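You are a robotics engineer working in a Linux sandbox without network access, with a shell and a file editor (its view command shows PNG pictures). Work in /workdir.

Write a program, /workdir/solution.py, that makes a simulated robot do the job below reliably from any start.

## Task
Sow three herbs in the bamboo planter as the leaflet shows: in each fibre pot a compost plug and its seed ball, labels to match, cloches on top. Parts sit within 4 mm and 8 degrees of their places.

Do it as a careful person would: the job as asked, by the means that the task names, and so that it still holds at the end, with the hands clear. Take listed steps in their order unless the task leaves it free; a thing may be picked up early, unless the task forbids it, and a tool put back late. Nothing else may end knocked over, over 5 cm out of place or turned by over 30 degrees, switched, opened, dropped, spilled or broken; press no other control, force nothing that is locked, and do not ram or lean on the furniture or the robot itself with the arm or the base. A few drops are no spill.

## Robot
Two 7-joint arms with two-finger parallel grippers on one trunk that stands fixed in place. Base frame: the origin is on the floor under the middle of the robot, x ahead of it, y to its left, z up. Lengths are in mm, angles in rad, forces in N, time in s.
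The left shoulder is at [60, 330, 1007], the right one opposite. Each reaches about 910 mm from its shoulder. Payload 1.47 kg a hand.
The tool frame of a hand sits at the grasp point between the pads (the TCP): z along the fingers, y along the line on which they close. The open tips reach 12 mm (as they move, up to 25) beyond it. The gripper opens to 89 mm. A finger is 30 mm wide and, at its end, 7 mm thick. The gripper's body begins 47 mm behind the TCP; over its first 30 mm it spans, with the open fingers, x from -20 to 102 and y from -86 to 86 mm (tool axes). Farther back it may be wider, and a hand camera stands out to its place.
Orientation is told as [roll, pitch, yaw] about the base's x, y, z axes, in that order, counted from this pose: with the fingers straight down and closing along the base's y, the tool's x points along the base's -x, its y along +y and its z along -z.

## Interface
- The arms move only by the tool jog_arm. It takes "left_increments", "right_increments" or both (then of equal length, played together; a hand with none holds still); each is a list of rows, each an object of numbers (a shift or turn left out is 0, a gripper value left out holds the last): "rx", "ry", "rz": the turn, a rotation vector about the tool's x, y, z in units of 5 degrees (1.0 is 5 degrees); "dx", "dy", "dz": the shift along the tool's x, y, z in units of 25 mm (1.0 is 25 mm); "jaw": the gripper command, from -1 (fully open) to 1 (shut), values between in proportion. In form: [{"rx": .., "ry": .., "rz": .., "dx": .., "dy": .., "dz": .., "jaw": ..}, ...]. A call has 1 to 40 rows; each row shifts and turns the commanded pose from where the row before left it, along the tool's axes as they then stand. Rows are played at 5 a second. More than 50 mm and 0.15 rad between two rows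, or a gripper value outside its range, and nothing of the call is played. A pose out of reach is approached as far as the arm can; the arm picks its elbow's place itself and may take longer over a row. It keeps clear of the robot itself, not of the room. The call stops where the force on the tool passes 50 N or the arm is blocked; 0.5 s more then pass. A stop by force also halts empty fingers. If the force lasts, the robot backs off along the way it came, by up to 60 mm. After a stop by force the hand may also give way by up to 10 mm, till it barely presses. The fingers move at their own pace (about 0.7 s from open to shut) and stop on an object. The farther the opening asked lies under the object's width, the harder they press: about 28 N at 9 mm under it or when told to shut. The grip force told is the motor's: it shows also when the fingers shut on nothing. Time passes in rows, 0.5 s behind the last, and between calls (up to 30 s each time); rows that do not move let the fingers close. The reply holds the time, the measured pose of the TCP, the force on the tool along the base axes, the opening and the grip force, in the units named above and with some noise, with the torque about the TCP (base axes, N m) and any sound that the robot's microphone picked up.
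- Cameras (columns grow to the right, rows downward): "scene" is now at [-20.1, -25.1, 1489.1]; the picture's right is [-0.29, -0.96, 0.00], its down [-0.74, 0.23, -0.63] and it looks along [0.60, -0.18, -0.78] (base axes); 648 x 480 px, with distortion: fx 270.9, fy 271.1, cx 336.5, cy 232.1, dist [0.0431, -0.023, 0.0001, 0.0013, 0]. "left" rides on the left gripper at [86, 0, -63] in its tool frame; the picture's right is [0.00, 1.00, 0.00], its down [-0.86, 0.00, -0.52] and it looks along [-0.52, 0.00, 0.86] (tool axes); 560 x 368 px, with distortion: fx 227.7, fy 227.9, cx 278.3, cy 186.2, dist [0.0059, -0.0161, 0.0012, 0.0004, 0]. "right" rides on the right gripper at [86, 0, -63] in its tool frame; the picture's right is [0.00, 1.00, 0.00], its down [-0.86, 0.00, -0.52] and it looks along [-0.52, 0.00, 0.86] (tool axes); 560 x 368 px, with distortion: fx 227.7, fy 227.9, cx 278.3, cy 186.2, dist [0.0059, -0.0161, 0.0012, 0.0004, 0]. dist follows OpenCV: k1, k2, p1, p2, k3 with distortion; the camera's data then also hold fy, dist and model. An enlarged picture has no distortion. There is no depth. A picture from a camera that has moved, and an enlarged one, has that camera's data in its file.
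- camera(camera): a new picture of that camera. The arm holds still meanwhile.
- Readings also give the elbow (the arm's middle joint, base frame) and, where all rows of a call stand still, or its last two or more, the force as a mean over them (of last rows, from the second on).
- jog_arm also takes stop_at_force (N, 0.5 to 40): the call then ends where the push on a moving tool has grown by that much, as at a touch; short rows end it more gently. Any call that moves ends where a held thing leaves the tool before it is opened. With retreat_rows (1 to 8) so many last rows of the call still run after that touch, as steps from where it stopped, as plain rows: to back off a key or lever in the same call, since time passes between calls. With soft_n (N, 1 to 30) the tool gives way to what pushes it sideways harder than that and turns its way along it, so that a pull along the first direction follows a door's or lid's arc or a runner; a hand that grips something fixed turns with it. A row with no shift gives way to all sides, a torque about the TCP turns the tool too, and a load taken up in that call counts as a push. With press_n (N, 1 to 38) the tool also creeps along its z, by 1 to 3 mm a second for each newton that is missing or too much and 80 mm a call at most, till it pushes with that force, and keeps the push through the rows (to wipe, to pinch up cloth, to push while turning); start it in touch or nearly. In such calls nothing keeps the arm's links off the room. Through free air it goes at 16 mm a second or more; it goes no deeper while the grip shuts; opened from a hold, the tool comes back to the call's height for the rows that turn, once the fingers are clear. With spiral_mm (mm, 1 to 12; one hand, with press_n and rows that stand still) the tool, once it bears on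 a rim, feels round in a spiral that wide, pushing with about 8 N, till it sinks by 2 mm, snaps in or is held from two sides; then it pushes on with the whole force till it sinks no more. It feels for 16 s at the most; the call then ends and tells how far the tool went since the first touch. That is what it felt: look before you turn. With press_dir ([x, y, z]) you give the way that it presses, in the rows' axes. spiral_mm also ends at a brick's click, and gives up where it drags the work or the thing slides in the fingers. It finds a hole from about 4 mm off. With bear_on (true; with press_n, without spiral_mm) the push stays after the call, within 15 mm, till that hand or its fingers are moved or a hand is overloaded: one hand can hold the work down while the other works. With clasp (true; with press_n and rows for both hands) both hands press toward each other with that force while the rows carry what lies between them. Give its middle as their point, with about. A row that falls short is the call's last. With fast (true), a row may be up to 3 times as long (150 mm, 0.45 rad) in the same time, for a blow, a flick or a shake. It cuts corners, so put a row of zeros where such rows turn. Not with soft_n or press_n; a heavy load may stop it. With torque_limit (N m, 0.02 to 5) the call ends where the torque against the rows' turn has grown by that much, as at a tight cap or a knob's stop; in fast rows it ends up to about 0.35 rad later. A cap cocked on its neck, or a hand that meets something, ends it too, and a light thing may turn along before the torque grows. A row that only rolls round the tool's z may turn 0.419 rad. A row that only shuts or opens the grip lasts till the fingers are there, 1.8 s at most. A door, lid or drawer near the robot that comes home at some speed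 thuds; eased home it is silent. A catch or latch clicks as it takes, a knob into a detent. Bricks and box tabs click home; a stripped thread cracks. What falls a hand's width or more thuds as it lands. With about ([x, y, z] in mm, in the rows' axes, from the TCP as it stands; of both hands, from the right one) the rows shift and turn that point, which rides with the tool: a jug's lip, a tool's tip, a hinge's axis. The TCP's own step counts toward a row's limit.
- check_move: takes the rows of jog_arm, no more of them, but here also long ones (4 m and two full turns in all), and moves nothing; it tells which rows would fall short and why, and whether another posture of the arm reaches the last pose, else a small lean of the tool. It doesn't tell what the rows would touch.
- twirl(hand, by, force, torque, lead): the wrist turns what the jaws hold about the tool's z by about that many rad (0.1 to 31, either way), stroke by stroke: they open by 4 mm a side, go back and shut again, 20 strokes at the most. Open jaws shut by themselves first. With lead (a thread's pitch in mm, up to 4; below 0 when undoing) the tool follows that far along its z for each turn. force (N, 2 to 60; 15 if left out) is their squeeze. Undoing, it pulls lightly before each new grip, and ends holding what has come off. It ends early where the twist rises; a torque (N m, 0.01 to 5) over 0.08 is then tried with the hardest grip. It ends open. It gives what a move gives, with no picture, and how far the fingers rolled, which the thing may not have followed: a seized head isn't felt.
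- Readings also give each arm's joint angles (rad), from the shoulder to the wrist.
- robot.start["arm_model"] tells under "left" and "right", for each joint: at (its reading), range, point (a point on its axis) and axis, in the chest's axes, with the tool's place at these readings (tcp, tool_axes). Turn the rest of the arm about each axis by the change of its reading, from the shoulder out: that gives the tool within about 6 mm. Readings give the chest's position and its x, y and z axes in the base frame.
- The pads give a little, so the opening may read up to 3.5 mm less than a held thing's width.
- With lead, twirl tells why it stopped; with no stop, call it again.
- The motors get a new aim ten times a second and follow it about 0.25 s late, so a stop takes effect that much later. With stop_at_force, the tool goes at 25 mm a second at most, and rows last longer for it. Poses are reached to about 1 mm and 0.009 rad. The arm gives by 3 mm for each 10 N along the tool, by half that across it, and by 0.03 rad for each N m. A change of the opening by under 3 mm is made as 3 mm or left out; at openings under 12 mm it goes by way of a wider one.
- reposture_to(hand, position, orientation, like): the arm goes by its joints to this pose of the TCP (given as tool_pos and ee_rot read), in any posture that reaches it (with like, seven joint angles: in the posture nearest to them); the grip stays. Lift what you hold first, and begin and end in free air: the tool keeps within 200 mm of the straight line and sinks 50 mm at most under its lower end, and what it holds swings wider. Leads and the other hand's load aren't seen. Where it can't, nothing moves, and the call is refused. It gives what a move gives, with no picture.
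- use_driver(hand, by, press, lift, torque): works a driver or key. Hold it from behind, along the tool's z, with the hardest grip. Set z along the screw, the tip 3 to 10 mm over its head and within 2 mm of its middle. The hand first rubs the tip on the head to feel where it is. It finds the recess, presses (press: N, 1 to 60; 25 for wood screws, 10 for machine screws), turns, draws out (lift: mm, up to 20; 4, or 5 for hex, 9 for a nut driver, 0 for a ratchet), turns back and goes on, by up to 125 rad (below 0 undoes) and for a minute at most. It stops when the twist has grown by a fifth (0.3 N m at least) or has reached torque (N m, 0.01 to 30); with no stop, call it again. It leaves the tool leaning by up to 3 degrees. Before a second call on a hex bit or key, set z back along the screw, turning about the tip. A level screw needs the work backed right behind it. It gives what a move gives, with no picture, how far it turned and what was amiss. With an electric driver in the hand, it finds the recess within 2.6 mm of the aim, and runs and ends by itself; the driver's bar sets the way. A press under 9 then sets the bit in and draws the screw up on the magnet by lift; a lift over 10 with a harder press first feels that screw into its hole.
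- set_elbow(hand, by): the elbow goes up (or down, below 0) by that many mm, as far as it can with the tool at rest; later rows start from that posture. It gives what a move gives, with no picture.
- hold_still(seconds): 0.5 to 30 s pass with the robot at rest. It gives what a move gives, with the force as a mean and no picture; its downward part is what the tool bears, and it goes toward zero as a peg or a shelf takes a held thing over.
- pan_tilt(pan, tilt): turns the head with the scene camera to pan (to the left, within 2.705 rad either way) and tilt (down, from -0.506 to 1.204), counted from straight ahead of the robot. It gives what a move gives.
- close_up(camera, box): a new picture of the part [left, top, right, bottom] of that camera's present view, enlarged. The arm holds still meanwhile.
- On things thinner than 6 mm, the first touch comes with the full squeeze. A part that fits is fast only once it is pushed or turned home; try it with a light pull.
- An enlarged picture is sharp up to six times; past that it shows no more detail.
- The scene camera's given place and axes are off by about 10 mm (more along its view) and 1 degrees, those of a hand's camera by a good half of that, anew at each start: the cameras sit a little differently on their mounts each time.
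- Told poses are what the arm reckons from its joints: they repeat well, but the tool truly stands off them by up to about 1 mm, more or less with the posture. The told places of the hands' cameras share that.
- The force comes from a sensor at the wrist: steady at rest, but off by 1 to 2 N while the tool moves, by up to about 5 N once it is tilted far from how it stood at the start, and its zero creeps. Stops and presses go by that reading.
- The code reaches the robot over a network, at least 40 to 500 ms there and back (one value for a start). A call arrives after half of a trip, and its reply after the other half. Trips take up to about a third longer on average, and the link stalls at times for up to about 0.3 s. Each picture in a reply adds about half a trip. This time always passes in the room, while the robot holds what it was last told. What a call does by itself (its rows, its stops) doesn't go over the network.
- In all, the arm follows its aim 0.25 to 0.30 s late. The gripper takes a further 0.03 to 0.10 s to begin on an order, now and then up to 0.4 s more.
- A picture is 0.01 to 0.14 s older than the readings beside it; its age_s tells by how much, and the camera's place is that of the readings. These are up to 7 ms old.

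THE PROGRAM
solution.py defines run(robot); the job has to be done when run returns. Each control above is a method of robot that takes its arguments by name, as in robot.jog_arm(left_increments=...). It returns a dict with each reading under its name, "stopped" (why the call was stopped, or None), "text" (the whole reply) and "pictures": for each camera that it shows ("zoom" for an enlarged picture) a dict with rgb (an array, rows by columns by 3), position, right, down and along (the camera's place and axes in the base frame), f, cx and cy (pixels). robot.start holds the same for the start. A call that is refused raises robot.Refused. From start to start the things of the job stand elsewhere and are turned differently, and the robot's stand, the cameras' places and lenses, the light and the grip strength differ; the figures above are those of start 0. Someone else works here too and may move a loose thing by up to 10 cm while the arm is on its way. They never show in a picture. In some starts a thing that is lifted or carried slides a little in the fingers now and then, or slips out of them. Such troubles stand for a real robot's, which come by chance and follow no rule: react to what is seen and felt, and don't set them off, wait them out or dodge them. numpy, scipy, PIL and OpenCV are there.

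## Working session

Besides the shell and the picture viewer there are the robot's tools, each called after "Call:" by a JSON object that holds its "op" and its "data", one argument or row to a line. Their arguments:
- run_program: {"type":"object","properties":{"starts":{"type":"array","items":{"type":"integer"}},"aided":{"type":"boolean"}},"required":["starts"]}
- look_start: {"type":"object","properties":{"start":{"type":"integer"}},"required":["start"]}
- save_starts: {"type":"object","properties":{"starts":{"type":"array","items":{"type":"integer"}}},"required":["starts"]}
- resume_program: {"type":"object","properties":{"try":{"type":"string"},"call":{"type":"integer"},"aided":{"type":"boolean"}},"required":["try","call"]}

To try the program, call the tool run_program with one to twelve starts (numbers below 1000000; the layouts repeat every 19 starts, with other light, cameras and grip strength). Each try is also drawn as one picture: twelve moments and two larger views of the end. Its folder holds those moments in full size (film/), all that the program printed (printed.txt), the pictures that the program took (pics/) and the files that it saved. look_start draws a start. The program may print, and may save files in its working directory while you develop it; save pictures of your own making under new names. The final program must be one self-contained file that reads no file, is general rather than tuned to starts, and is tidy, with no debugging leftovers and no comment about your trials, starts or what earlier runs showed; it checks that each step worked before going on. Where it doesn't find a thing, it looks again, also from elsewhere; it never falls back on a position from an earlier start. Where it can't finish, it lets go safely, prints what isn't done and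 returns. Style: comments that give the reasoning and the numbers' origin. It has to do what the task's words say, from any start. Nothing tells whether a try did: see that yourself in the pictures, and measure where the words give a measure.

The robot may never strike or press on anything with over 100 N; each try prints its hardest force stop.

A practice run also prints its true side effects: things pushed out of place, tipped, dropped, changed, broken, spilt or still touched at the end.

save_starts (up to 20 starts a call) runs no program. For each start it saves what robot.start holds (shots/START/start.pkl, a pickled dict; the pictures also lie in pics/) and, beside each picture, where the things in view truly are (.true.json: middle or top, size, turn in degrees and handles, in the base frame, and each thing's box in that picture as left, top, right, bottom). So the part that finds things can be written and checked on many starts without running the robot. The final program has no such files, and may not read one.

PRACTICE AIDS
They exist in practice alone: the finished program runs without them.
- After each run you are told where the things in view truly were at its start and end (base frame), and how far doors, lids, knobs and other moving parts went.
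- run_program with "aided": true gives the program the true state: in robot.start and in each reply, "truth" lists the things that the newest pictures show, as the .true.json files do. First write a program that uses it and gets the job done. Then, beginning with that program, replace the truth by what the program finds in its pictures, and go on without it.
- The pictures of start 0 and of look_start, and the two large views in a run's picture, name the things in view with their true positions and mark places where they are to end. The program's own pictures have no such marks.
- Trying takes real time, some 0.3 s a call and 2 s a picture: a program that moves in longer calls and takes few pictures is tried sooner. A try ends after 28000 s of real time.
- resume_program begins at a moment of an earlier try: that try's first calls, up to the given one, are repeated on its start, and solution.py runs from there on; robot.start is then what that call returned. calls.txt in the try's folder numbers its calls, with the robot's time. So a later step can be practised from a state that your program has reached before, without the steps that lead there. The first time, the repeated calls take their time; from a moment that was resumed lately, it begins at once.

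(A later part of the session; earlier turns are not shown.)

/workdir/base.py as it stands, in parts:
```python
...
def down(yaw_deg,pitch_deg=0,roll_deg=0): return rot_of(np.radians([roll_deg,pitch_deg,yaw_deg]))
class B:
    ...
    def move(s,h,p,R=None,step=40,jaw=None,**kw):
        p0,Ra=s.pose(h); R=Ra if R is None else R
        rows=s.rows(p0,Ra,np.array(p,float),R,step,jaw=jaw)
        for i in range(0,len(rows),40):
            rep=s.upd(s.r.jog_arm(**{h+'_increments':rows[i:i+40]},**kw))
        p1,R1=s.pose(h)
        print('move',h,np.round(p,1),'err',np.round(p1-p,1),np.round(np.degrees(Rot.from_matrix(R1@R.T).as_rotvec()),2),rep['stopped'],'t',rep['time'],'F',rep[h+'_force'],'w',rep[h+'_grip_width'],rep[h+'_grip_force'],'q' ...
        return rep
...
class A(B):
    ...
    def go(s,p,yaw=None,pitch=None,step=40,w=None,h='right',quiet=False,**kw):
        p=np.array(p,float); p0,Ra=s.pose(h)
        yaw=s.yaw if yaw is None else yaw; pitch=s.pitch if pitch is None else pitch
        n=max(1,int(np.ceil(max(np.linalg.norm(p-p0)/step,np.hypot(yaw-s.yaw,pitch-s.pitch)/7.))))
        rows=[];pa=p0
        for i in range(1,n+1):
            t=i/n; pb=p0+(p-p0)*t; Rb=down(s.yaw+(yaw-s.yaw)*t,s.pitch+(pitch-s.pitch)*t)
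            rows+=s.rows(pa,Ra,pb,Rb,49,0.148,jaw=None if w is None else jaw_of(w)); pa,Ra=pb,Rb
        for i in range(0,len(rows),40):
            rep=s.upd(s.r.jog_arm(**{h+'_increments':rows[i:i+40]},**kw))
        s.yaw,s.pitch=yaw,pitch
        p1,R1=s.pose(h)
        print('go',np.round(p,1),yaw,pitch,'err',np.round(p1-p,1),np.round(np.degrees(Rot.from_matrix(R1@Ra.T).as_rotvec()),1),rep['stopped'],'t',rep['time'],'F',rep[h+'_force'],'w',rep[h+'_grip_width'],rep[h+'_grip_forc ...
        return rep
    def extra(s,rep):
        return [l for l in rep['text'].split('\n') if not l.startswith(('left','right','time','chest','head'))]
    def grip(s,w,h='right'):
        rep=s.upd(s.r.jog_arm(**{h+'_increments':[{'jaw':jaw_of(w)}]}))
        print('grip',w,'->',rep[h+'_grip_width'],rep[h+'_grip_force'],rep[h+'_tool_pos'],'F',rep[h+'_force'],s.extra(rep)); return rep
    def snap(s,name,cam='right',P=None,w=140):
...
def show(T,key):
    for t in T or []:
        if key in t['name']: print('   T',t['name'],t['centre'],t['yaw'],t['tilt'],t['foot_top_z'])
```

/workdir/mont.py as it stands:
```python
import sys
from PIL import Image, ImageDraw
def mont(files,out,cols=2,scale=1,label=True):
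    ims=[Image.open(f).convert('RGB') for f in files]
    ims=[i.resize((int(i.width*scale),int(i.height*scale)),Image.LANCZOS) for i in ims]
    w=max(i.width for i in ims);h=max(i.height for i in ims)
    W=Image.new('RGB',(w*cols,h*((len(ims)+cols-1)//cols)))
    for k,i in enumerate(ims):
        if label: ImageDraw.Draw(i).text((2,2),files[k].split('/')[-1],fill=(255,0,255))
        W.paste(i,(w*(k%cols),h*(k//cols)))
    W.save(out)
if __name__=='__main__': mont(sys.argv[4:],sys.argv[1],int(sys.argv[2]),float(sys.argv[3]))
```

Call:
{"op": "run_program", "data": {
  "starts": [0],
  "aided": true
}}

```text
start 0: the program ran to its end; ended at 226 s after 169 calls; force stops 0; side effects: none; picture: runs/004_start0/film.png
truly, at the start (base frame, mm): bamboo planter middle [674.0, -210.0, 757.0], turned -43.0 degrees; fibre pot middle [415.0, -159.0, 769.0], turned -40.0 degrees; compost plug middle [337.0, -95.0, 761.0], turned -16.0 degrees; red seed ball middle [547.0, -326.0, 761.0], turned -36.0 degrees; red basil label middle [666.0, -356.0, 794.0], turned -44.0 degrees; clear cloche middle [720.0, -494.0, 780.0], turned -43.0 degrees; fibre pot middle [475.0, -88.0, 769.0], turned -46.0 degrees; compost plug middle [404.0, -31.0, 761.0], turned -44.0 degrees; yellow seed ball middle [466.0, -267.0, 761.0], turned -36.0 degrees; yellow dill label middle [702.0, -391.0, 794.0], turned -44.0 degrees; clear cloche middle [826.0, -371.0, 780.0], turned -29.0 degrees; fibre pot middle [633.0, 6.0, 769.0], turned -67.0 degrees; compost plug middle [471.0, 27.0, 761.0], turned -17.0 degrees; blue seed ball middle [506.0, -297.0, 761.0], turned -36.0 degrees; blue parsley label middle [630.0, -322.0, 794.0], turned -44.0 degrees; clear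 cloche middle [847.0, -565.0, 780.0], turned -40.0 degrees
truly, at the end (base frame, mm): bamboo planter middle [674.0, -210.0, 757.0], turned -43.0 degrees; fibre pot middle [733.0, -278.0, 777.0], turned -37.0 degrees; compost plug middle [731.0, -277.0, 772.0], turned -16.0 degrees; red seed ball middle [603.0, -158.0, 791.0], turned -37.0 degrees; red basil label middle [666.0, -356.0, 794.0], turned -44.0 degrees; clear cloche middle [720.0, -494.0, 780.0], turned -43.0 degrees; fibre pot middle [466.0, -88.0, 764.0], turned -46.0 degrees; compost plug middle [667.0, -218.0, 769.0], turned -44.0 degrees; yellow seed ball middle [667.0, -218.0, 788.0], turned -36.0 degrees; yellow dill label middle [702.0, -391.0, 794.0], turned -44.0 degrees; clear cloche middle [826.0, -371.0, 780.0], turned -29.0 degrees; fibre pot middle [604.0, -157.0, 777.0], turned -62.0 degrees; compost plug middle [602.0, -158.0, 772.0], turned -20.0 degrees; blue seed ball middle [731.0, -277.0, 791.0], turned -36.0 degrees; blue parsley label middle [630.0, -322.0, 794.0], turned -44.0 degrees; clear cloche middle [847.0, -565.0, 780.0], turned -40.0 degrees
] None t 199.6 F [0.1, 0.1, 0.1] w 18.2 8.5 q [-0.4  0.8  0.8  1.5 -0.7  1.1  1.3] []
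grip 24 -> 23.8 0.0 [667.3, -217.5, 817.9] F [0.0, 0.1, 0.1] []
go [ 667.2 -217.3  890. ] 135 0 err [-0.1 -0.8 -0.3] [-0.  -0.2 -0.1] None t 202.2 F [-0.4, 0.2, -0.6] w 23.8 0.0 q [-0.4  0.7  0.9  1.5 -0.6  1.2  1.3] []
   T yellow seed ball [667.0, -218.0, 788.0] -36.0 2 [779.0, 797.0]
go [ 506. -297.  890.] 135 0 err [0.  0.3 0.2] [-0.2 -0.2 -0. ] None t 204.9 F [-0.2, -0.1, -0.1] w 33.7 0.1 q [-1.2  0.1  1.3  2.2 -0.1  0.9  0.9] []
go [ 506. -297.  850.] 135 0 err [-0.3  0.7  0.1] [0.5 0.2 0.1] None t 206.2 F [0.0, 0.2, -0.1] w 33.7 0.1 q [-1.1  0.2  1.2  2.3 -0.3  0.8  1.1] []
go [ 506. -297.  782.] 135 0 err [ 0.3 -0.9  0.2] [-0.1 -0.1 -0. ] None t 210.6 F [-0.3, 0.0, -0.1] w 33.7 0.0 q [-0.9  0.4  0.9  2.3 -0.6  0.7  1.3] []
grip 14 -> 18.2 8.2 [506.3, -297.7, 782.1] F [-0.3, -0.1, 0.1] []
go [ 506. -297.  890.] 135 0 err [ 0.   0.7 -0.1] [-0.2 -0.2  0.1] None t 213.4 F [-0.2, -0.3, 0.0] w 18.2 7.8 q [-1.2  0.1  1.3  2.2 -0.1  0.9  0.9] []
go [ 731.5 -277.3  890. ] 135 0 err [ 0.3 -0.8 -1. ] [-0.1  0.4 -0. ] None t 215.6 F [-0.5, 0.4, -0.7] w 18.2 7.9 q [-0.3  1.   0.8  1.  -0.6  1.4  1.1] []
go [ 731.5 -277.3  860. ] 135 0 err [-0.1 -0.1 -0.4] [-0.  -0.2 -0. ] None t 216.7 F [0.4, -0.9, -0.3] w 18.2 8.3 q [-0.4  1.   0.8  1.1 -0.7  1.3  1.2] []
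   T blue seed ball [731.0, -277.0, 841.0] -36.0 1 [832.0, 851.0]
go [ 731.5 -277.3  835. ] 135 0 err [-0.4 -0.1  0.8] [-0.  -0.2 -0. ] None t 218.7 F [-0.3, 0.2, -0.6] w 18.2 7.3 q [-0.4  1.   0.8  1.1 -0.7  1.2  1.2] []
go [ 731.5 -277.3  800. ] 135 0 err [-0.1  0.8 19.7] [-0.  -0.2 -0. ] stopped in row 6 (right hand): the force on the tool changed by as much as was asked; the commanded pose now lies on the row's line, as far along as the tool got t 220.6 F [-0.3, -0.1, 0.3] w 18.2 8.1 q [-0.3  1.   0.7  1.2 -0.7  1.2  1.2] ["stopped in row 6 (right hand): the force on the tool changed by as much as was asked; the commanded pose now lies on the row's line, as far along as the tool got"]
go [ 731.4 -276.5  821.2] 135 0 err [ 0.2 -0.4 -0.2] [ 0.2  0.4 -0. ] None t 221.7 F [0.0, 0.0, -0.3] w 18.2 7.6 q [-0.3  1.   0.7  1.1 -0.7  1.2  1.2] []
grip 24 -> 23.8 0.1 [731.4, -277.0, 821.0] F [-0.1, -0.1, -0.1] []
go [ 731.5 -277.3  890. ] 135 0 err [-0.6  0.   0.2] [ 0.1 -0.2  0.1] None t 224.2 F [0.2, -0.2, -0.9] w 23.8 0.0 q [-0.3  0.9  0.8  1.1 -0.6  1.3  1.1] []
   T blue seed ball [731.0, -277.0, 791.0] -36.0 1 [782.0, 800.0]
```

```bash
cd /workdir; ls runs; sed 's/ q \[[^]]*\]//' runs/004_start0/printed.txt | cut -c1-230 | head -120
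```

```text
002_start1
003_start0
004_start0
move left [ 400  330 1100] err [ 0.  -1.   0.1] [-0.17 -0.11 -0.11] None t 2.5 F [0.1, -0.7, 0.0] w 88.8 0.1 []
go [ 430. -230. 1000.] 60 0 err [-0.1  1.   0. ] [-0.1 -0.2  0.1] None t 5.1 F [-0.1, 0.3, -0.6] w 88.8 0.0 []
go [400. -95. 900.] 135 0 err [ 0.4 -0.4  0.1] [ 0.4  0.2 -0. ] None t 8.3 F [0.3, 0.0, -0.2] w 88.8 0.1 []
go [530. -30. 900.] 135 0 err [ 0.9 -0.3  0. ] [-0.2 -0.  -0.2] None t 10.1 F [0.5, 0.6, 0.0] w 88.8 0.2 []
grip 89 -> 88.8 0.1 [530.1, -30.1, 900.2] F [0.1, 0.5, -0.1] []
go [530. -30. 775.] 135 0 err [0.2 0.7 1.7] [-0.1 -0.2 -0.1] None t 12.7 F [-0.1, 0.6, 0.7] w 89.1 0.4 []
go [530. -30. 745.] 135 0 err [-0.9 -1.1 23.9] [ 0.   0.4 -0.2] stopped in row 3 (right hand): the force on the tool changed by as much as was asked; the commanded pose now lies on the row's line, as far along as the tool got t 14
11.968927622589938
go [530. -30. 780.] 135 0 err [-0.2 -0.1 -0.2] [-0.2 -0.1  0.3] None t 15.1 F [0.0, -0.1, -0.2] w 88.8 0.2 []
grip 62 -> 62.0 0.0 [529.7, -29.7, 780.2] F [0.0, 0.3, -0.2] []
go [530. -30. 775.] 135 0 err [ 0.4  0.3 -0.1] [-0.1 -0.1 -0.2] None t 17.6 F [-0.2, 0.0, -0.1] w 62.0 0.0 []
go [530. -30. 745.] 135 0 err [ 0.   0.1 16.8] [0.2 0.  0.2] stopped in row 5 (right hand): the force on the tool changed by as much as was asked; the commanded pose now lies on the row's line, as far along as the tool got t 19.3 
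20.36833264451424
go [530. -30. 780.] 135 0 err [0. 0. 0.] [0.2 0.  0.1] None t 20.3 F [0.0, 0.3, 0.6] w 62.0 0.0 []
grip 18 -> 18.5 0.0 [530.1, -29.5, 780.5] F [0.2, -0.1, -0.1] []
go [530. -30. 775.] 135 0 err [ 0.5 -0.7  0.2] [-0.3  0.1  0.2] None t 22.7 F [-0.1, -0.3, -0.2] w 18.5 0.1 []
go [530. -30. 745.] 135 0 err [ 0.1  0.1 20.8] [0.2 0.  0.2] stopped in row 4 (right hand): the force on the tool changed by as much as was asked; the commanded pose now lies on the row's line, as far along as the tool got t 24.3 
24.96
go [530. -30. 780.] 135 0 err [ 0.1 -0.9  0.1] [-0.  -0.4 -0.3] None t 25.3 F [-0.2, -0.7, 0.0] w 18.5 0.1 []
go [530. -30. 900.] 135 0 err [ 0.6  0.2 -0.3] [-0.2 -0.   0.2] None t 26.9 F [0.2, -0.1, 0.1] w 18.5 0.0 []
go [ 415. -159.  890.] 135 0 err [0.2 0.6 0.6] [ 0.   0.4 -0.1] None t 28.9 F [0.0, 0.5, -0.5] w 78.5 0.2 []
go [ 415.  -159.   802.8] 135 0 err [ 0.1  0.1 -0.2] [-0.2 -0.2 -0.1] None t 34.0 F [0.0, 0.1, -0.3] w 78.5 0.1 []
grip 58 -> 59.1 1.7 [415.1, -158.8, 802.8] F [-0.2, -0.3, 1.1] []
go [ 415.  -159.   877.8] 135 0 err [ 0.  -0.2 -0.6] [ 0.3 -0.1 -0. ] None t 37.1 F [-0.5, -0.2, -0.3] w 58.4 1.7 []
go [ 731.5 -277.3  877.8] 135 0 err [ 0.2  0.9 -0.3] [-0.   0.2  0.1] None t 39.7 F [0.0, 0.6, 0.4] w 58.4 1.2 []
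   T fibre pot [731.0, -278.0, 843.0] -39.0 1 [813.0, 873.0]
   T fibre pot [466.0, -88.0, 764.0] -46.0 79 [721.0, 807.0]
   T fibre pot [633.0, 6.0, 769.0] -67.0 0 [740.0, 798.0]
go [ 731.5 -277.3  842.8] 135 0 err [ 0.4 -1.   1.5] [-0.1 -0.1 -0. ] None t 42.3 F [0.1, 0.1, 0.1] w 58.4 1.0 []
go [ 731.5 -277.3  802.8] 135 0 err [ 1.  -1.1  5.9] [-0.1 -0.1 -0. ] stopped in row 9 (right hand): the held thing left the tool; the commanded pose is now the measured one t 45.0 F [-0.4, -0.4, 0.0] w 58.4 1.2 ['stopped in row 9
grip 72 -> 71.9 0.1 [731.6, -278.2, 807.7] F [-0.4, -0.1, -0.2] []
go [ 731.5 -277.3  890. ] 135 0 err [ 0.3 -0.1  0.4] [-0.2 -0.2 -0. ] None t 48.6 F [0.3, -0.3, 0.0] w 72.3 0.0 []
   T fibre pot [732.0, -278.0, 777.0] -37.0 0 [748.0, 806.0]
   T fibre pot [466.0, -88.0, 764.0] -46.0 79 [721.0, 807.0]
   T fibre pot [633.0, 6.0, 769.0] -67.0 0 [740.0, 798.0]
go [475. -88. 890.] 135 0 err [-0.6  0.1  0.5] [ 0.2 -0.1 -0.1] None t 52.0 F [0.2, -0.1, -0.2] w 77.9 0.1 []
go [475.  -88.  802.8] 135 0 err [ 0.3 -0.4  0.1] [-0.2  0.2 -0.1] None t 57.2 F [-0.1, -0.4, -0.1] w 77.9 0.1 []
grip 56 -> 56.1 0.0 [475.3, -88.3, 802.8] F [0.0, 0.0, -0.2] []
go [475.  -88.  877.8] 135 0 err [0.3 0.2 0. ] [ 0.2 -0.1  0.4] None t 59.6 F [0.7, -0.6, 0.1] w 56.1 0.0 []
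go [ 667.2 -217.3  877.8] 135 0 err [-0.6 -1.2 -0.8] [-0.2  0.  -0.1] None t 61.8 F [-0.1, 0.0, -0.1] w 56.1 0.0 []
   T fibre pot [732.0, -278.0, 777.0] -37.0 0 [748.0, 806.0]
   T fibre pot [466.0, -88.0, 764.0] -46.0 79 [721.0, 807.0]
   T fibre pot [633.0, 6.0, 769.0] -67.0 0 [740.0, 798.0]
go [ 667.2 -217.3  842.8] 135 0 err [ 0.   0.  -0.5] [-0.  -0.2 -0.1] None t 63.9 F [-0.1, 0.0, -0.6] w 56.1 0.1 []
go [ 667.2 -217.3  802.8] 135 0 err [-0.4  0.   0.8] [ 0.2  0.4 -0. ] None t 66.3 F [-0.1, 0.3, -0.3] w 56.1 0.1 []
grip 72 -> 71.9 0.1 [666.9, -217.3, 803.9] F [-0.4, 0.1, -0.3] []
go [ 667.2 -217.3  890. ] 135 0 err [-0.2  1.  -0.5] [ 0.2 -0.2 -0. ] None t 69.2 F [-0.7, 0.6, -0.9] w 71.9 0.1 []
   T fibre pot [732.0, -278.0, 777.0] -37.0 0 [748.0, 806.0]
   T fibre pot [466.0, -88.0, 764.0] -46.0 79 [721.0, 807.0]
   T fibre pot [633.0, 6.0, 769.0] -67.0 0 [740.0, 798.0]
go [633.   6. 890.] 135 0 err [ 0.9 -1.4  0.3] [-0.4 -0.   0.3] None t 72.8 F [-0.4, 0.3, -0.3] w 77.9 0.0 []
go [633.    6.  802.8] 135 0 err [-0.5 -0.1 -0.7] [ 0.  -0.  -0.2] None t 77.9 F [0.2, 0.0, 0.2] w 77.9 0.0 []
grip 54 -> 56.1 4.0 [632.5, 5.9, 803.8] F [-0.4, -0.1, 2.3] []
go [633.    6.  877.8] 135 0 err [-0.6  0.3 -1.3] [ 0.  -0.  -0.2] None t 80.5 F [-0.3, 0.2, -0.7] w 55.4 3.4 []
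go [ 602.8 -157.3  877.8] 135 0 err [1.7 0.9 0. ] [-0.   0.2  0.2] None t 83.1 F [0.0, 0.0, -0.4] w 55.4 2.8 []
   T fibre pot [732.0, -278.0, 777.0] -37.0 0 [748.0, 806.0]
   T fibre pot [466.0, -88.0, 764.0] -46.0 79 [721.0, 807.0]
   T fibre pot [604.0, -156.0, 844.0] -63.0 1 [814.0, 873.0]
go [ 602.8 -157.3  842.8] 135 0 err [-0.8  0.4 -0.4] [-0.   0.2  0.2] None t 85.2 F [0.0, -0.4, -0.2] w 55.4 3.5 []
go [ 602.8 -157.3  802.8] 135 0 err [0.4 0.7 7.4] [-0.1 -0.3 -0.3] stopped in row 8 (right hand): the force on the tool changed by as much as was asked; the commanded pose now lies on the row's line, as far along as the tool got t
grip 72 -> 71.9 0.0 [602.9, -157.9, 810.4] F [0.0, 0.3, -0.2] []
go [ 602.8 -157.3  890. ] 135 0 err [-0.1 -0.5  0.5] [-0.   0.2  0.2] None t 91.0 F [-0.4, 0.1, -0.1] w 71.9 0.1 []
   T fibre pot [732.0, -278.0, 777.0] -37.0 0 [748.0, 806.0]
   T fibre pot [466.0, -88.0, 764.0] -46.0 79 [721.0, 807.0]
   T fibre pot [603.0, -157.0, 777.0] -60.0 0 [748.0, 806.0]
go [337. -95. 890.] 135 0 err [-0.3  0.4 -0.8] [ 0.2 -0.2 -0. ] None t 94.4 F [0.0, 0.4, -0.2] w 60.1 0.2 []
go [337. -95. 860.] 135 0 err [0.7 0.6 0.3] [ 0.2 -0.  -0. ] None t 95.5 F [0.0, 0.0, -0.5] w 60.1 0.0 []
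go [337.  -95.  800.4] 135 0 err [-0.2 -0.5 -0.6] [-0.4  0.2 -0. ] None t 99.6 F [-0.6, 0.2, 0.1] w 60.1 0.1 []
grip 41 -> 44.9 8.7 [337.2, -95.5, 800.0] F [-0.1, 0.4, 1.0] []
go [337.  -95.  885.4] 135 0 err [-0.3 -0.5  0.9] [ 0.2 -0.2 -0.1] None t 102.3 F [-0.1, -0.1, -0.2] w 44.9 7.7 []
go [ 731.5 -277.3  885.4] 135 0 err [ 0.3 -0.1 -1.8] [ 0.1  0.5 -0. ] None t 105.4 F [0.3, 0.7, -0.1] w 44.9 8.0 []
   T compost plug [731.0, -278.0, 844.0] -16.0 1 [822.0, 866.0]
   T compost plug [404.0, -31.0, 761.0] -44.0 0 [740.0, 783.0]
   T compost plug [471.0, 27.0, 761.0] -17.0 0 [740.0, 783.0]
go [ 731.5 -277.3  845.4] 135 0 err [0.2 0.2 2. ] [-0.2 -0.2 -0.1] None t 108.1 F [0.1, 0.0, -0.5] w 44.9 8.2 []
go [ 731.5 -277.3  815.4] 135 0 err [ 0.6  0.8 14.4] [-0.3 -0.1 -0.1] stopped in row 6 (right hand): the force on the tool changed by as much as was asked; the commanded pose now lies on the row's line, as far along as the tool go
go [ 732.1 -276.5  831.3] 135 0 err [-0.1 -0.9 -0.9] [ 0.4  0.2 -0.1] None t 111.8 F [0.3, -0.3, 0.3] w 44.9 8.7 []
grip 52 -> 52.1 0.0 [731.7, -277.0, 830.0] F [0.2, -0.1, -0.3] []
go [ 731.5 -277.3  890. ] 135 0 err [-0.9 -0.1  0.1] [-0.2 -0.1  0.2] None t 114.3 F [-0.4, -0.1, -0.8] w 52.1 0.1 []
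   T compost plug [731.0, -277.0, 772.0] -16.0 0 [751.0, 794.0]
   T compost plug [404.0, -31.0, 761.0] -44.0 0 [740.0, 783.0]
   T compost plug [471.0, 27.0, 761.0] -17.0 0 [740.0, 783.0]
go [404. -31. 890.] 135 0 err [ 0.3 -0.6 -0.6] [-0.  -0.2 -0. ] None t 118.2 F [0.2, 0.0, -0.3] w 60.1 0.0 []
go [404. -31. 860.] 135 0 err [0.5 0.5 0.9] [ 0.1 -0.1 -0. ] None t 119.2 F [0.0, 0.2, -0.3] w 60.1 0.0 []
go [404.  -31.  800.4] 135 0 err [-0.7 -0.5 -0. ] [0.2 0.4 0.1] None t 123.3 F [0.1, 0.0, -0.1] w 60.1 0.1 []
grip 40 -> 44.9 11.2 [403.5, -31.5, 800.8] F [-0.1, 0.0, 0.1] []
go [404.  -31.  885.4] 135 0 err [ 0.1  0.3 -0.7] [ 0.  -0.2 -0. ] None t 126.0 F [0.3, -0.5, -0.4] w 44.9 11.0 []
go [ 667.2 -217.3  885.4] 135 0 err [-0.6 -0.3  0.4] [-0.2  0.2 -0. ] None t 128.7 F [0.5, 0.7, -0.8] w 44.9 10.7 []
   T compost plug [731.0, -277.0, 772.0] -16.0 0 [751.0, 794.0]
   T compost plug [666.0, -219.0, 846.0] -44.0 1 [824.0, 868.0]
   T compost plug [471.0, 27.0, 761.0] -17.0 0 [740.0, 783.0]
go [ 667.2 -217.3  845.4] 135 0 err [-0.1  0.4  0.9] [ 0.2 -0.  -0. ] None t 130.8 F [-0.2, 0.0, -0.9] w 44.9 11.2 []
go [ 667.2 -217.3  815.4] 135 0 err [-0.2  0.4 -1.1] [ 0.1 -0.1 -0. ] None t 133.0 F [0.0, 0.0, -0.2] w 44.9 11.1 []
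go [ 667.  -216.9  815.8] 135 0 err [ 0.  -0.4  0.6] [ 0.1 -0.1 -0. ] None t 134.1 F [-0.2, -0.1, -0.6] w 44.9 11.0 []
grip 52 -> 52.1 0.0 [667.1, -217.2, 816.3] F [-0.1, -0.2, -0.3] []
go [ 667.2 -217.3  890. ] 135 0 err [-0.2  0.  -0.7] [-0.2  0.2 -0.1] None t 136.6 F [0.3, -0.4, -0.4] w 52.1 0.2 []
   T compost plug [731.0, -277.0, 772.0] -16.0 0 [751.0, 794.0]
   T compost plug [667.0, -218.0, 769.0] -44.0 0 [748.0, 791.0]
   T compost plug [471.0, 27.0, 761.0] -17.0 0 [740.0, 783.0]
go [471.  27. 890.] 135 0 err [-0.1  0.   0.4] [ 0.  -0.2  0.1] None t 140.1 F [0.0, 0.5, 0.0] w 60.1 0.0 []
go [471.  27. 860.] 135 0 err [ 0.3  1.2 -0.3] [ 0.1 -0.1  0.1] None t 141.0 F [0.4, 0.3, -0.1] w 60.1 0.0 []
go [471.   27.  800.4] 135 0 err [-0.5 -1.3 -0.3] [-0.3  0.1 -0. ] None t 145.1 F [-0.2, 0.3, -0.4] w 60.1 0.1 []
grip 38 -> 44.9 16.6 [470.8, 25.7, 800.5] F [0.2, 0.2, 0.1] []
go [471.   27.  885.4] 135 0 err [ 0.2 -0.4 -0.1] [ 0.2 -0.  -0. ] None t 147.9 F [-0.1, 0.2, -0.5] w 44.9 16.4 []
go [ 602.8 -157.3  885.4] 135 0 err [-0.5  0.4 -0.5] [0.2 0.  0.1] None t 150.0 F [-0.5, 0.6, -0.1] w 44.9 16.5 []
   T compost plug [731.0, -277.0, 772.0] -16.0 0 [751.0, 794.0]
   T compost plug [667.0, -218.0, 769.0] -44.0 0 [748.0, 791.0]
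   T compost plug [602.0, -157.0, 846.0] -17.0 1 [824.0, 868.0]
go [ 602.8 -157.3  845.4] 135 0 err [-0.1 -0.7  0.1] [-0.1  0.3 -0. ] None t 152.1 F [0.0, -0.1, -0.4] w 44.9 16.3 []
go [ 602.8 -157.3  815.4] 135 0 err [ 0.7 -0.5 14.3] [-0.3 -0.2 -0. ] stopped in row 6 (right hand): the force on the tool changed by as much as was asked; the commanded pose now lies on the row's line, as far along as the tool go
go [ 603.5 -157.8  831.2] 135 0 err [-0.9  0.   0.9] [ 0.2 -0.  -0.1] None t 155.1 F [0.1, 0.6, -0.8] w 44.9 15.6 []
grip 52 -> 51.5 0.1 [602.7, -157.8, 832.1] F [-0.2, 0.1, -0.4] []
go [ 602.8 -157.3  890. ] 135 0 err [-0.5 -0.7 -0.7] [ 0.1 -0.1 -0.1] None t 157.6 F [-0.2, -0.1, -0.7] w 51.5 0.0 []
   T compost plug [731.0, -277.0, 772.0] -16.0 0 [751.0, 794.0]
   T compost plug [667.0, -218.0, 769.0] -44.0 0 [748.0, 791.0]
   T compost plug [601.0, -157.0, 772.0] -18.0 0 [751.0, 794.0]
go [ 547. -326.  890.] 135 0 err [1.7 1.5 1.5] [ 0.  -0.2 -0. ] None t 161.0 F [-0.1, 0.4, -0.5] w 33.7 0.0 []
go [ 547. -326.  850.] 135 0 err [-0.8  0.3 -0.8] [-0.1  0.1 -0. ] None t 162.3 F [-0.4, 0.2, -0.7] w 33.7 0.1 []
go [ 547. -326.  782.] 135 0 err [-0.4 -0.8 -0.6] [-0.1  0.1 -0. ] None t 167.5 F [-0.1, 0.1, -0.5] w 33.7 0.1 []
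grip 14 -> 18.2 8.7 [546.6, -326.7, 781.4] F [-0.3, 0.2, -0.5] []
```

```bash
cd /workdir/runs/004_start0; python3 ../../mont.py ../../m0.png 3 1.1 potpre0_right.png pothold0_right.png potin0z_zoom.png plugpre0z_zoom.png plughold0_right.png plugin0z_zoom.png ballpre0_right.png ballhold0z_zoom.png ballin0z_zoom.png potpre2_right.png pothold2z_zoom.png plughold2z_zoom.png; grep -o 'stopped in row[^;]*;\|sound[^]]*' printed.txt | sort | uniq -c
```

```text
      2 stopped in row 3 (right hand): the force on the tool changed by as much as was asked;
      2 stopped in row 4 (right hand): the force on the tool changed by as much as was asked;
      4 stopped in row 5 (right hand): the force on the tool changed by as much as was asked;
      8 stopped in row 6 (right hand): the force on the tool changed by as much as was asked;
      2 stopped in row 8 (right hand): the force on the tool changed by as much as was asked;
      2 stopped in row 9 (right hand): the held thing left the tool;
```

View /workdir/m0.png

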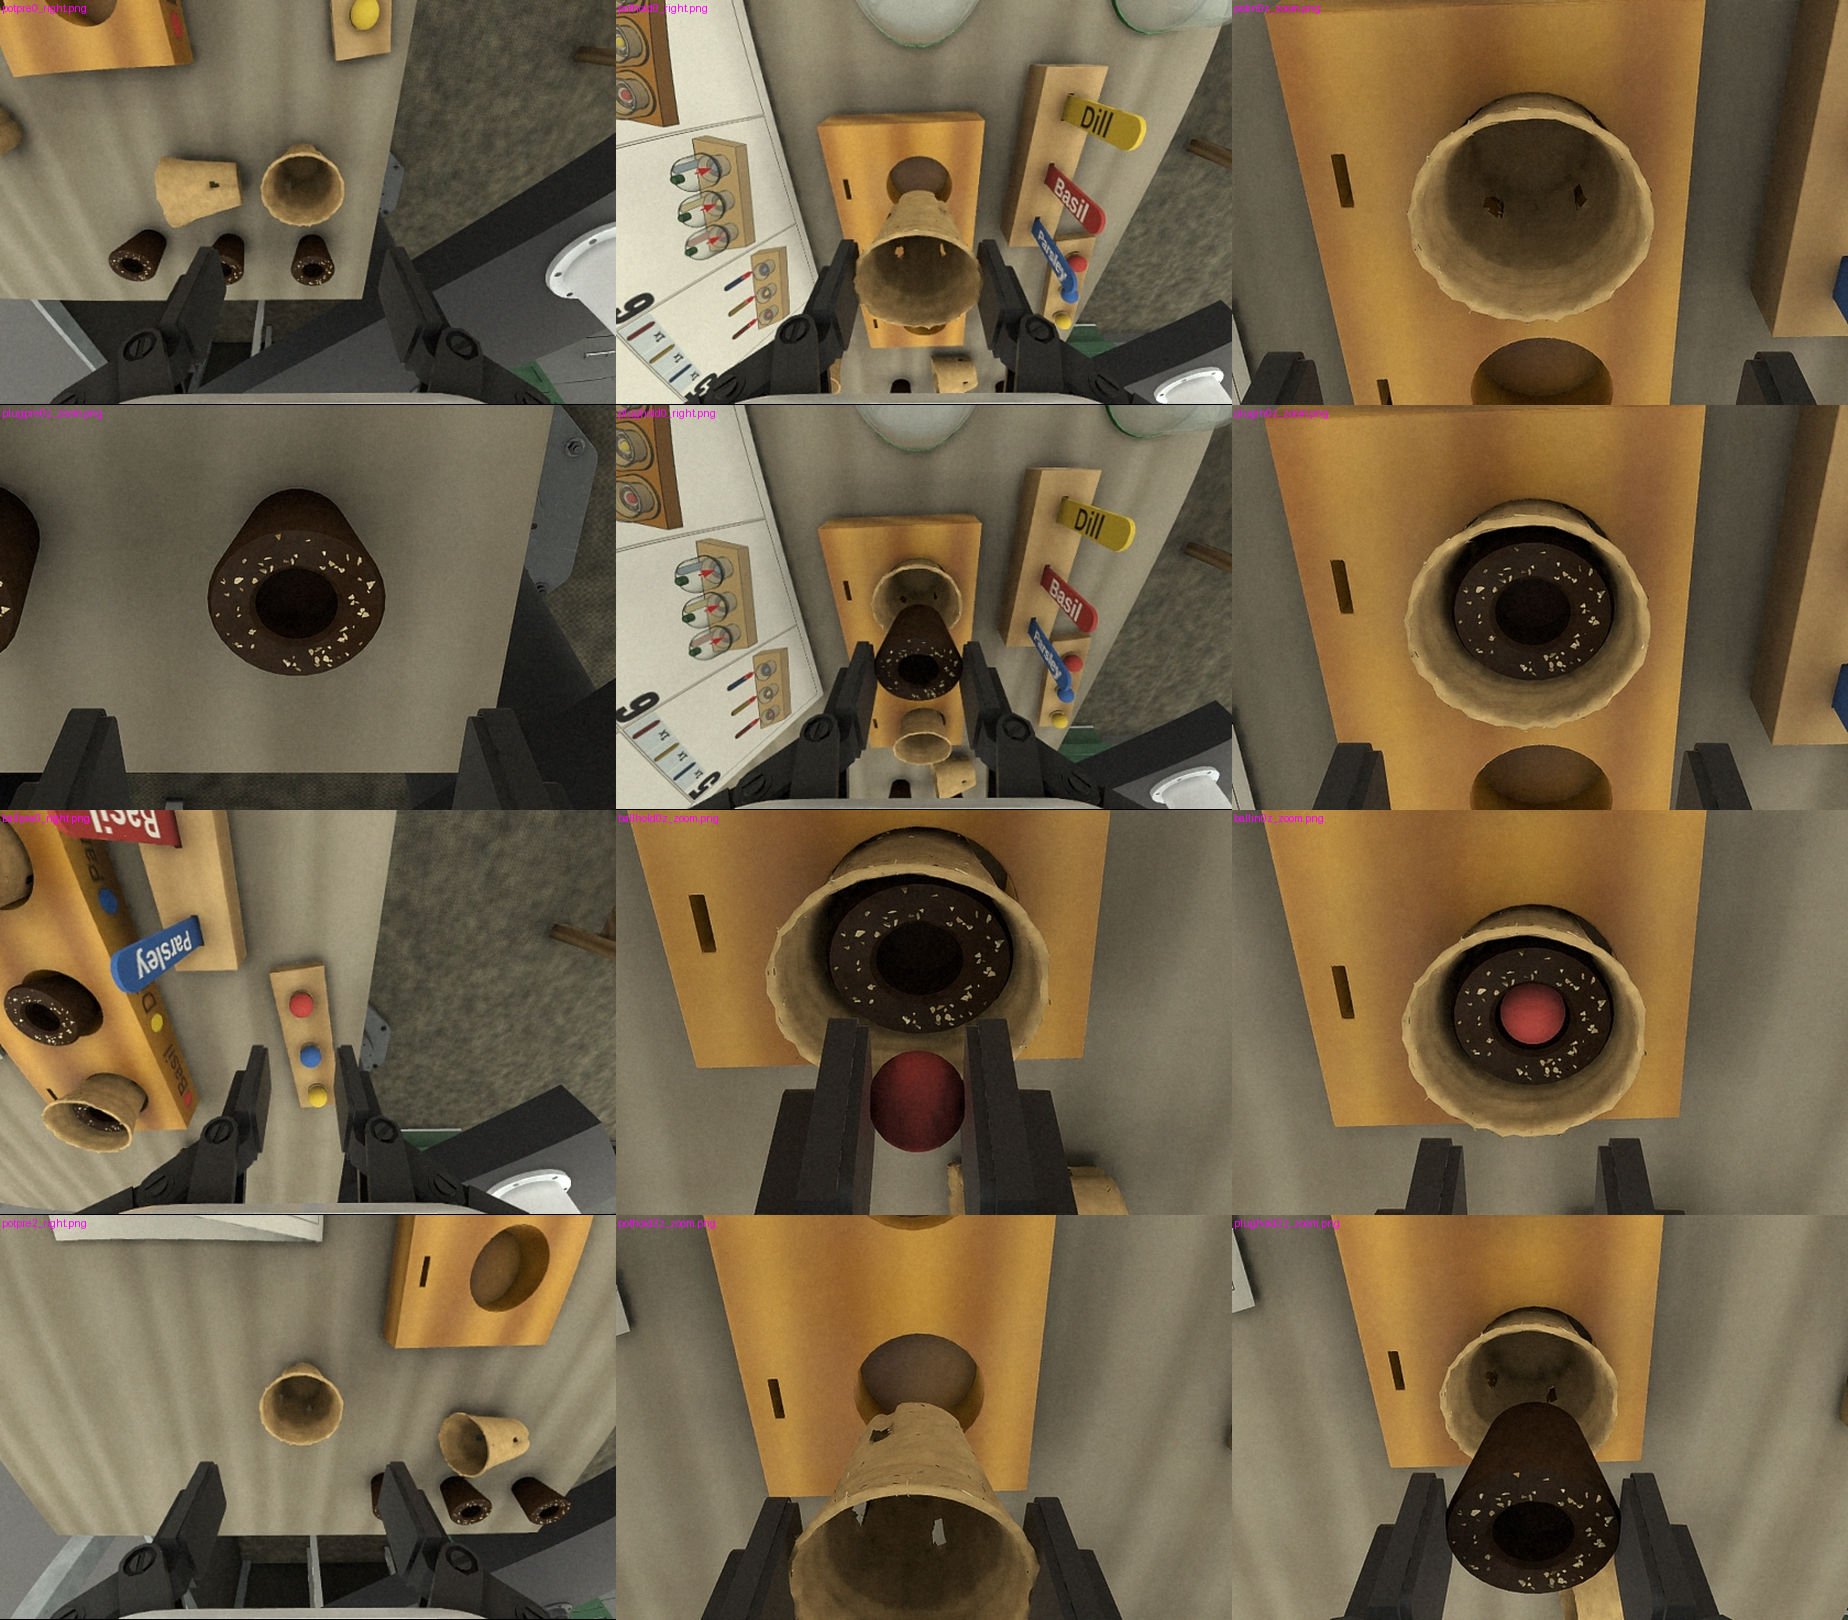

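```bash
cd /workdir; python3 - <<'E'
import re
s=open('base.py').read()
s=s.replace("""rep['stopped'],'t',rep['time'],'F',rep[h+'_force'],'w',rep[h+'_grip_width'],rep[h+'_grip_force'],'q',np.round(rep[h+'_joint angles'],1),s.extra(rep))""","""'F',rep[h+'_force'],'w',rep[h+'_grip_width'],rep[h+'_grip_force'],'q',np.round(rep[h+'_joint angles'],1),[e[:90] for e in s.extra(rep)])""")
open('base.py','w').write(s)
E
cat base.py > solution.py; cat >> solution.py <<'E'
def run(robot):
    b=A(robot); T=robot.start['truth']
    b.move('left',[400,330,1100])
    pl=[t for t in T if 'planter' in t['name']][0]; a=np.radians(pl['yaw']); ex=np.array([np.cos(a),np.sin(a)]); ey=np.array([-ex[1],ex[0]]); c=np.array(pl['centre'][:2])
    well=[c+ex*88*k-10*ey for k in(-1,0,1)]; slot=[c+ex*88*k+47*ey for k in(-1,0,1)]
    get=lambda k:[t for t in T if k in t['name']]
    b.go([500,-300,1000],60,0); b.go([550,-300,1000],135,0)
    for i,k in enumerate(['basil','dill','parsley']):
        t=get(k)[0]; p=np.array(t['centre'][:2]); pitch=[0,15,25][i]; yaw=t['yaw']+180
        R=down(yaw,pitch); off=-R@np.array([0,0,12.])
        top=np.array([*p,841-8])
        b.go(top+off+[0,0,70],yaw,pitch,w=20); b.snap(f'labpre{i}',P=[*p,815],w=140)
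        b.go(top+off,step=20,stop_at_force=5); b.grip(0); b.go(top+off+[0,0,30],step=10); b.go(top+off+[0,0,95]); b.snap(f'labup{i}',P=[*p,815+95],w=140)
        yaw=pl['yaw']+180;R=down(yaw,pitch); off=-R@np.array([0,0,12.]); top=np.array([*slot[i],841-8])
        b.go(top+off+[0,0,95],yaw,pitch); b.go(top+off+[0,0,32]); show(b.snap(f'labhold{i}',P=[*slot[i],790],w=140),k); print(slot[i])
        b.snap(f'labscene{i}','scene',[*slot[i],810],108)
        b.go(top+off+[0,0,-5],step=3,stop_at_force=3); show(b.snap(f'labdown{i}',P=[*slot[i],790],w=140),k)
        b.grip(20); b.go(top+off+[0,0,70]);show(b.snap(f'labin{i}',P=[*slot[i],790],w=140),k)
    for i,t in enumerate(get('cloche')):
        p=np.array(t['centre'][:2]); yaw=180+np.degrees(np.arctan2(p[1]+330,p[0]-60)); pitch=[20,40,50][i]
        R=down(yaw,pitch); off=-R@np.array([-15,0,25.]); low=np.array([*p,806])
        b.go([600,-350,950],yaw,pitch,w=44)
        b.go(low+off+[-20,0,70]); b.snap(f'clopre{i}',P=[*p,790],w=280)
        b.go(low+off+[0,0,25]);b.go(low+off,step=10,stop_at_force=3); b.grip(10); b.go(low+off+[0,0,30]); b.go(low+off+[-30,0,125]); 
        q=well[2-i]; yaw=180; R=down(yaw,pitch); off=-R@np.array([-15,0,25.]); low=np.array([*q,840])
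        b.go(low+off+[0,0,90],yaw); show(b.snap(f'clohold{i}',P=[*q,830],w=280),'cloche')
        b.go(low+off+[0,0,10]); b.go(low+off+[0,0,-5],step=3,stop_at_force=3); b.grip(40); b.go(low+off+[0,0,70]); show(b.snap(f'cloin{i}',P=[*q,830],w=280),'cloche')
    b.go([500,-500,1000])
    b.snap('end','scene',[*c,780],108)
E
```

```text
(no output)
```

Call:
{"op": "run_program", "data": {
  "starts": [0],
  "aided": true
}}

```text
start 0: the program ran to its end; ended at 161 s after 126 calls; force stops 0; side effects: none; picture: runs/005_start0/film.png
truly, at the start (base frame, mm): bamboo planter middle [674.0, -210.0, 757.0], turned -43.0 degrees; fibre pot middle [415.0, -159.0, 769.0], turned -40.0 degrees; compost plug middle [337.0, -95.0, 761.0], turned -16.0 degrees; red seed ball middle [547.0, -326.0, 761.0], turned -36.0 degrees; red basil label middle [666.0, -356.0, 794.0], turned -44.0 degrees; clear cloche middle [720.0, -494.0, 780.0], turned -43.0 degrees; fibre pot middle [475.0, -88.0, 769.0], turned -46.0 degrees; compost plug middle [404.0, -31.0, 761.0], turned -44.0 degrees; yellow seed ball middle [466.0, -267.0, 761.0], turned -36.0 degrees; yellow dill label middle [702.0, -391.0, 794.0], turned -44.0 degrees; clear cloche middle [826.0, -371.0, 780.0], turned -29.0 degrees; fibre pot middle [633.0, 6.0, 769.0], turned -67.0 degrees; compost plug middle [471.0, 27.0, 761.0], turned -17.0 degrees; blue seed ball middle [506.0, -297.0, 761.0], turned -36.0 degrees; blue parsley label middle [630.0, -322.0, 794.0], turned -44.0 degrees; clear cloche middle [847.0, -565.0, 780.0], turned -40.0 degrees
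truly, at the end (base frame, mm): bamboo planter middle [674.0, -210.0, 757.0], turned -43.0 degrees; fibre pot middle [415.0, -159.0, 769.0], turned -40.0 degrees; compost plug middle [337.0, -95.0, 761.0], turned -16.0 degrees; red seed ball middle [547.0, -326.0, 761.0], turned -36.0 degrees; red basil label middle [643.0, -115.0, 794.0], turned -43.0 degrees; clear cloche middle [732.0, -278.0, 814.0], turned -29.0 degrees; fibre pot middle [475.0, -88.0, 769.0], turned -46.0 degrees; compost plug middle [404.0, -31.0, 761.0], turned -44.0 degrees; yellow seed ball middle [466.0, -267.0, 761.0], turned -36.0 degrees; yellow dill label middle [705.0, -176.0, 794.0], turned -43.0 degrees; clear cloche middle [669.0, -218.0, 814.0], turned -26.0 degrees; fibre pot middle [633.0, 6.0, 769.0], turned -67.0 degrees; compost plug middle [471.0, 27.0, 761.0], turned -17.0 degrees; blue seed ball middle [506.0, -297.0, 761.0], turned -36.0 degrees; blue parsley label middle [768.0, -237.0, 794.0], turned -43.0 degrees; clear cloche middle [603.0, -158.0, 814.0], turned -24.0 degrees
.1 q [-0.1  0.2  0.2  2.1 -0.9  0.2  0.9] []
   T clear cloche [732.0, -278.0, 814.0] -29.0 0 [774.0, 854.0]
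   T clear cloche [669.0, -218.0, 814.0] -26.0 0 [774.0, 854.0]
   T clear cloche [847.0, -565.0, 780.0] -40.0 0 [740.0, 820.0]
go [ 600. -350.  950.] 163.3742546848326 50 err [0.1 0.5 0.6] [-0.2 -0.2 -0.1] F [0.8, 0.3, -0.5] w 43.6 0.1 q [-0.  -0.  -0.1  2.3 -1.8  0.1  1.9] []
go [ 817.9 -562.3  903.6] 163.3742546848326 50 err [ 0.9  0.6 -0.9] [ 0.1 -0.2 -0.1] F [-0.4, -0.1, -0.4] w 43.6 0.0 q [-0.6  0.9  0.3  1.4 -1.   0.1  0.8] []
go [ 837.9 -562.3  858.6] 163.3742546848326 50 err [-1.  -1.5 -0.2] [ 0.1 -0.2 -0.1] F [-0.1, 0.0, -0.5] w 43.6 0.1 q [-0.5  1.   0.3  1.3 -1.   0.1  0.8] []
go [ 837.9 -562.3  833.6] 163.3742546848326 50 err [ 0.1  1.1 -0.1] [0.2 0.3 0.5] F [-0.2, 0.4, -0.4] w 43.6 0.1 q [-0.5  1.1  0.2  1.2 -1.   0.   0.8] []
grip 10 -> 18.2 20.6 [837.8, -561.6, 833.2] F [-0.1, 0.2, -0.1] []
go [ 837.9 -562.3  863.6] 163.3742546848326 50 err [ 0.1 -0.   1. ] [ 0.1 -0.2 -0. ] F [0.0, 0.5, 0.2] w 18.2 20.6 q [-0.5  1.   0.3  1.3 -1.   0.1  0.8] []
go [ 807.9 -562.3  958.6] 163.3742546848326 50 err [ 0.1 -0.6 -1. ] [ 0.1 -0.1 -0.1] F [-0.5, -0.1, -0.7] w 18.2 20.4 q [-0.7  0.8  0.5  1.4 -1.   0.2  0.7] []
go [ 593.3 -157.3  957.6] 180 50 err [ 0.8 -0.2  1.5] [ 0.1  0.1 -0.1] F [-0.1, 0.4, -0.2] w 18.2 20.2 q [-0.   0.   0.3  2.3 -1.6  0.2  1.8] []
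   T clear cloche [732.0, -278.0, 814.0] -29.0 0 [774.0, 854.0]
   T clear cloche [669.0, -218.0, 814.0] -26.0 0 [774.0, 854.0]
   T clear cloche [604.0, -158.0, 906.0] -24.0 1 [866.0, 947.0]
go [ 593.3 -157.3  877.6] 180 50 err [ 1.   0.9 -0.1] [ 0.1  0.1 -0.1] F [-0.3, 0.2, -0.6] w 18.2 20.6 q [-0.   0.2  0.3  2.2 -2.1  0.3  2.2] []
go [ 593.3 -157.3  862.6] 180 50 err [-0.8 -0.1  4.2] [ 0.1 -0.1  0. ] F [-0.2, 0.2, -0.3] w 18.2 20.2 q [-0.   0.2  0.3  2.2 -2.1  0.3  2.3] ['stopped in row 5 (right hand): the force on the tool changed by as much as was asked; the ']
grip 40 -> 39.6 0.1 [592.5, -157.4, 866.7] F [-0.2, 0.0, -0.5] []
go [ 593.3 -157.3  937.6] 180 50 err [0.5 0.5 0.5] [ 0.1 -0.  -0. ] F [-0.1, 0.5, -0.2] w 39.6 0.1 q [-0.   0.1  0.3  2.3 -1.8  0.2  1.9] []
   T clear cloche [732.0, -278.0, 814.0] -29.0 0 [774.0, 854.0]
   T clear cloche [669.0, -218.0, 814.0] -26.0 0 [774.0, 854.0]
   T clear cloche [603.0, -158.0, 814.0] -24.0 0 [774.0, 854.0]
go [ 500. -500. 1000.] 180 50 err [0.3 1.  1.1] [-0.4 -0.   0.1] F [-0.3, 0.5, -0.4] w 39.6 0.0 q [ 0.7 -0.4 -1.3  2.2 -2.7 -0.3  2.1] []
```

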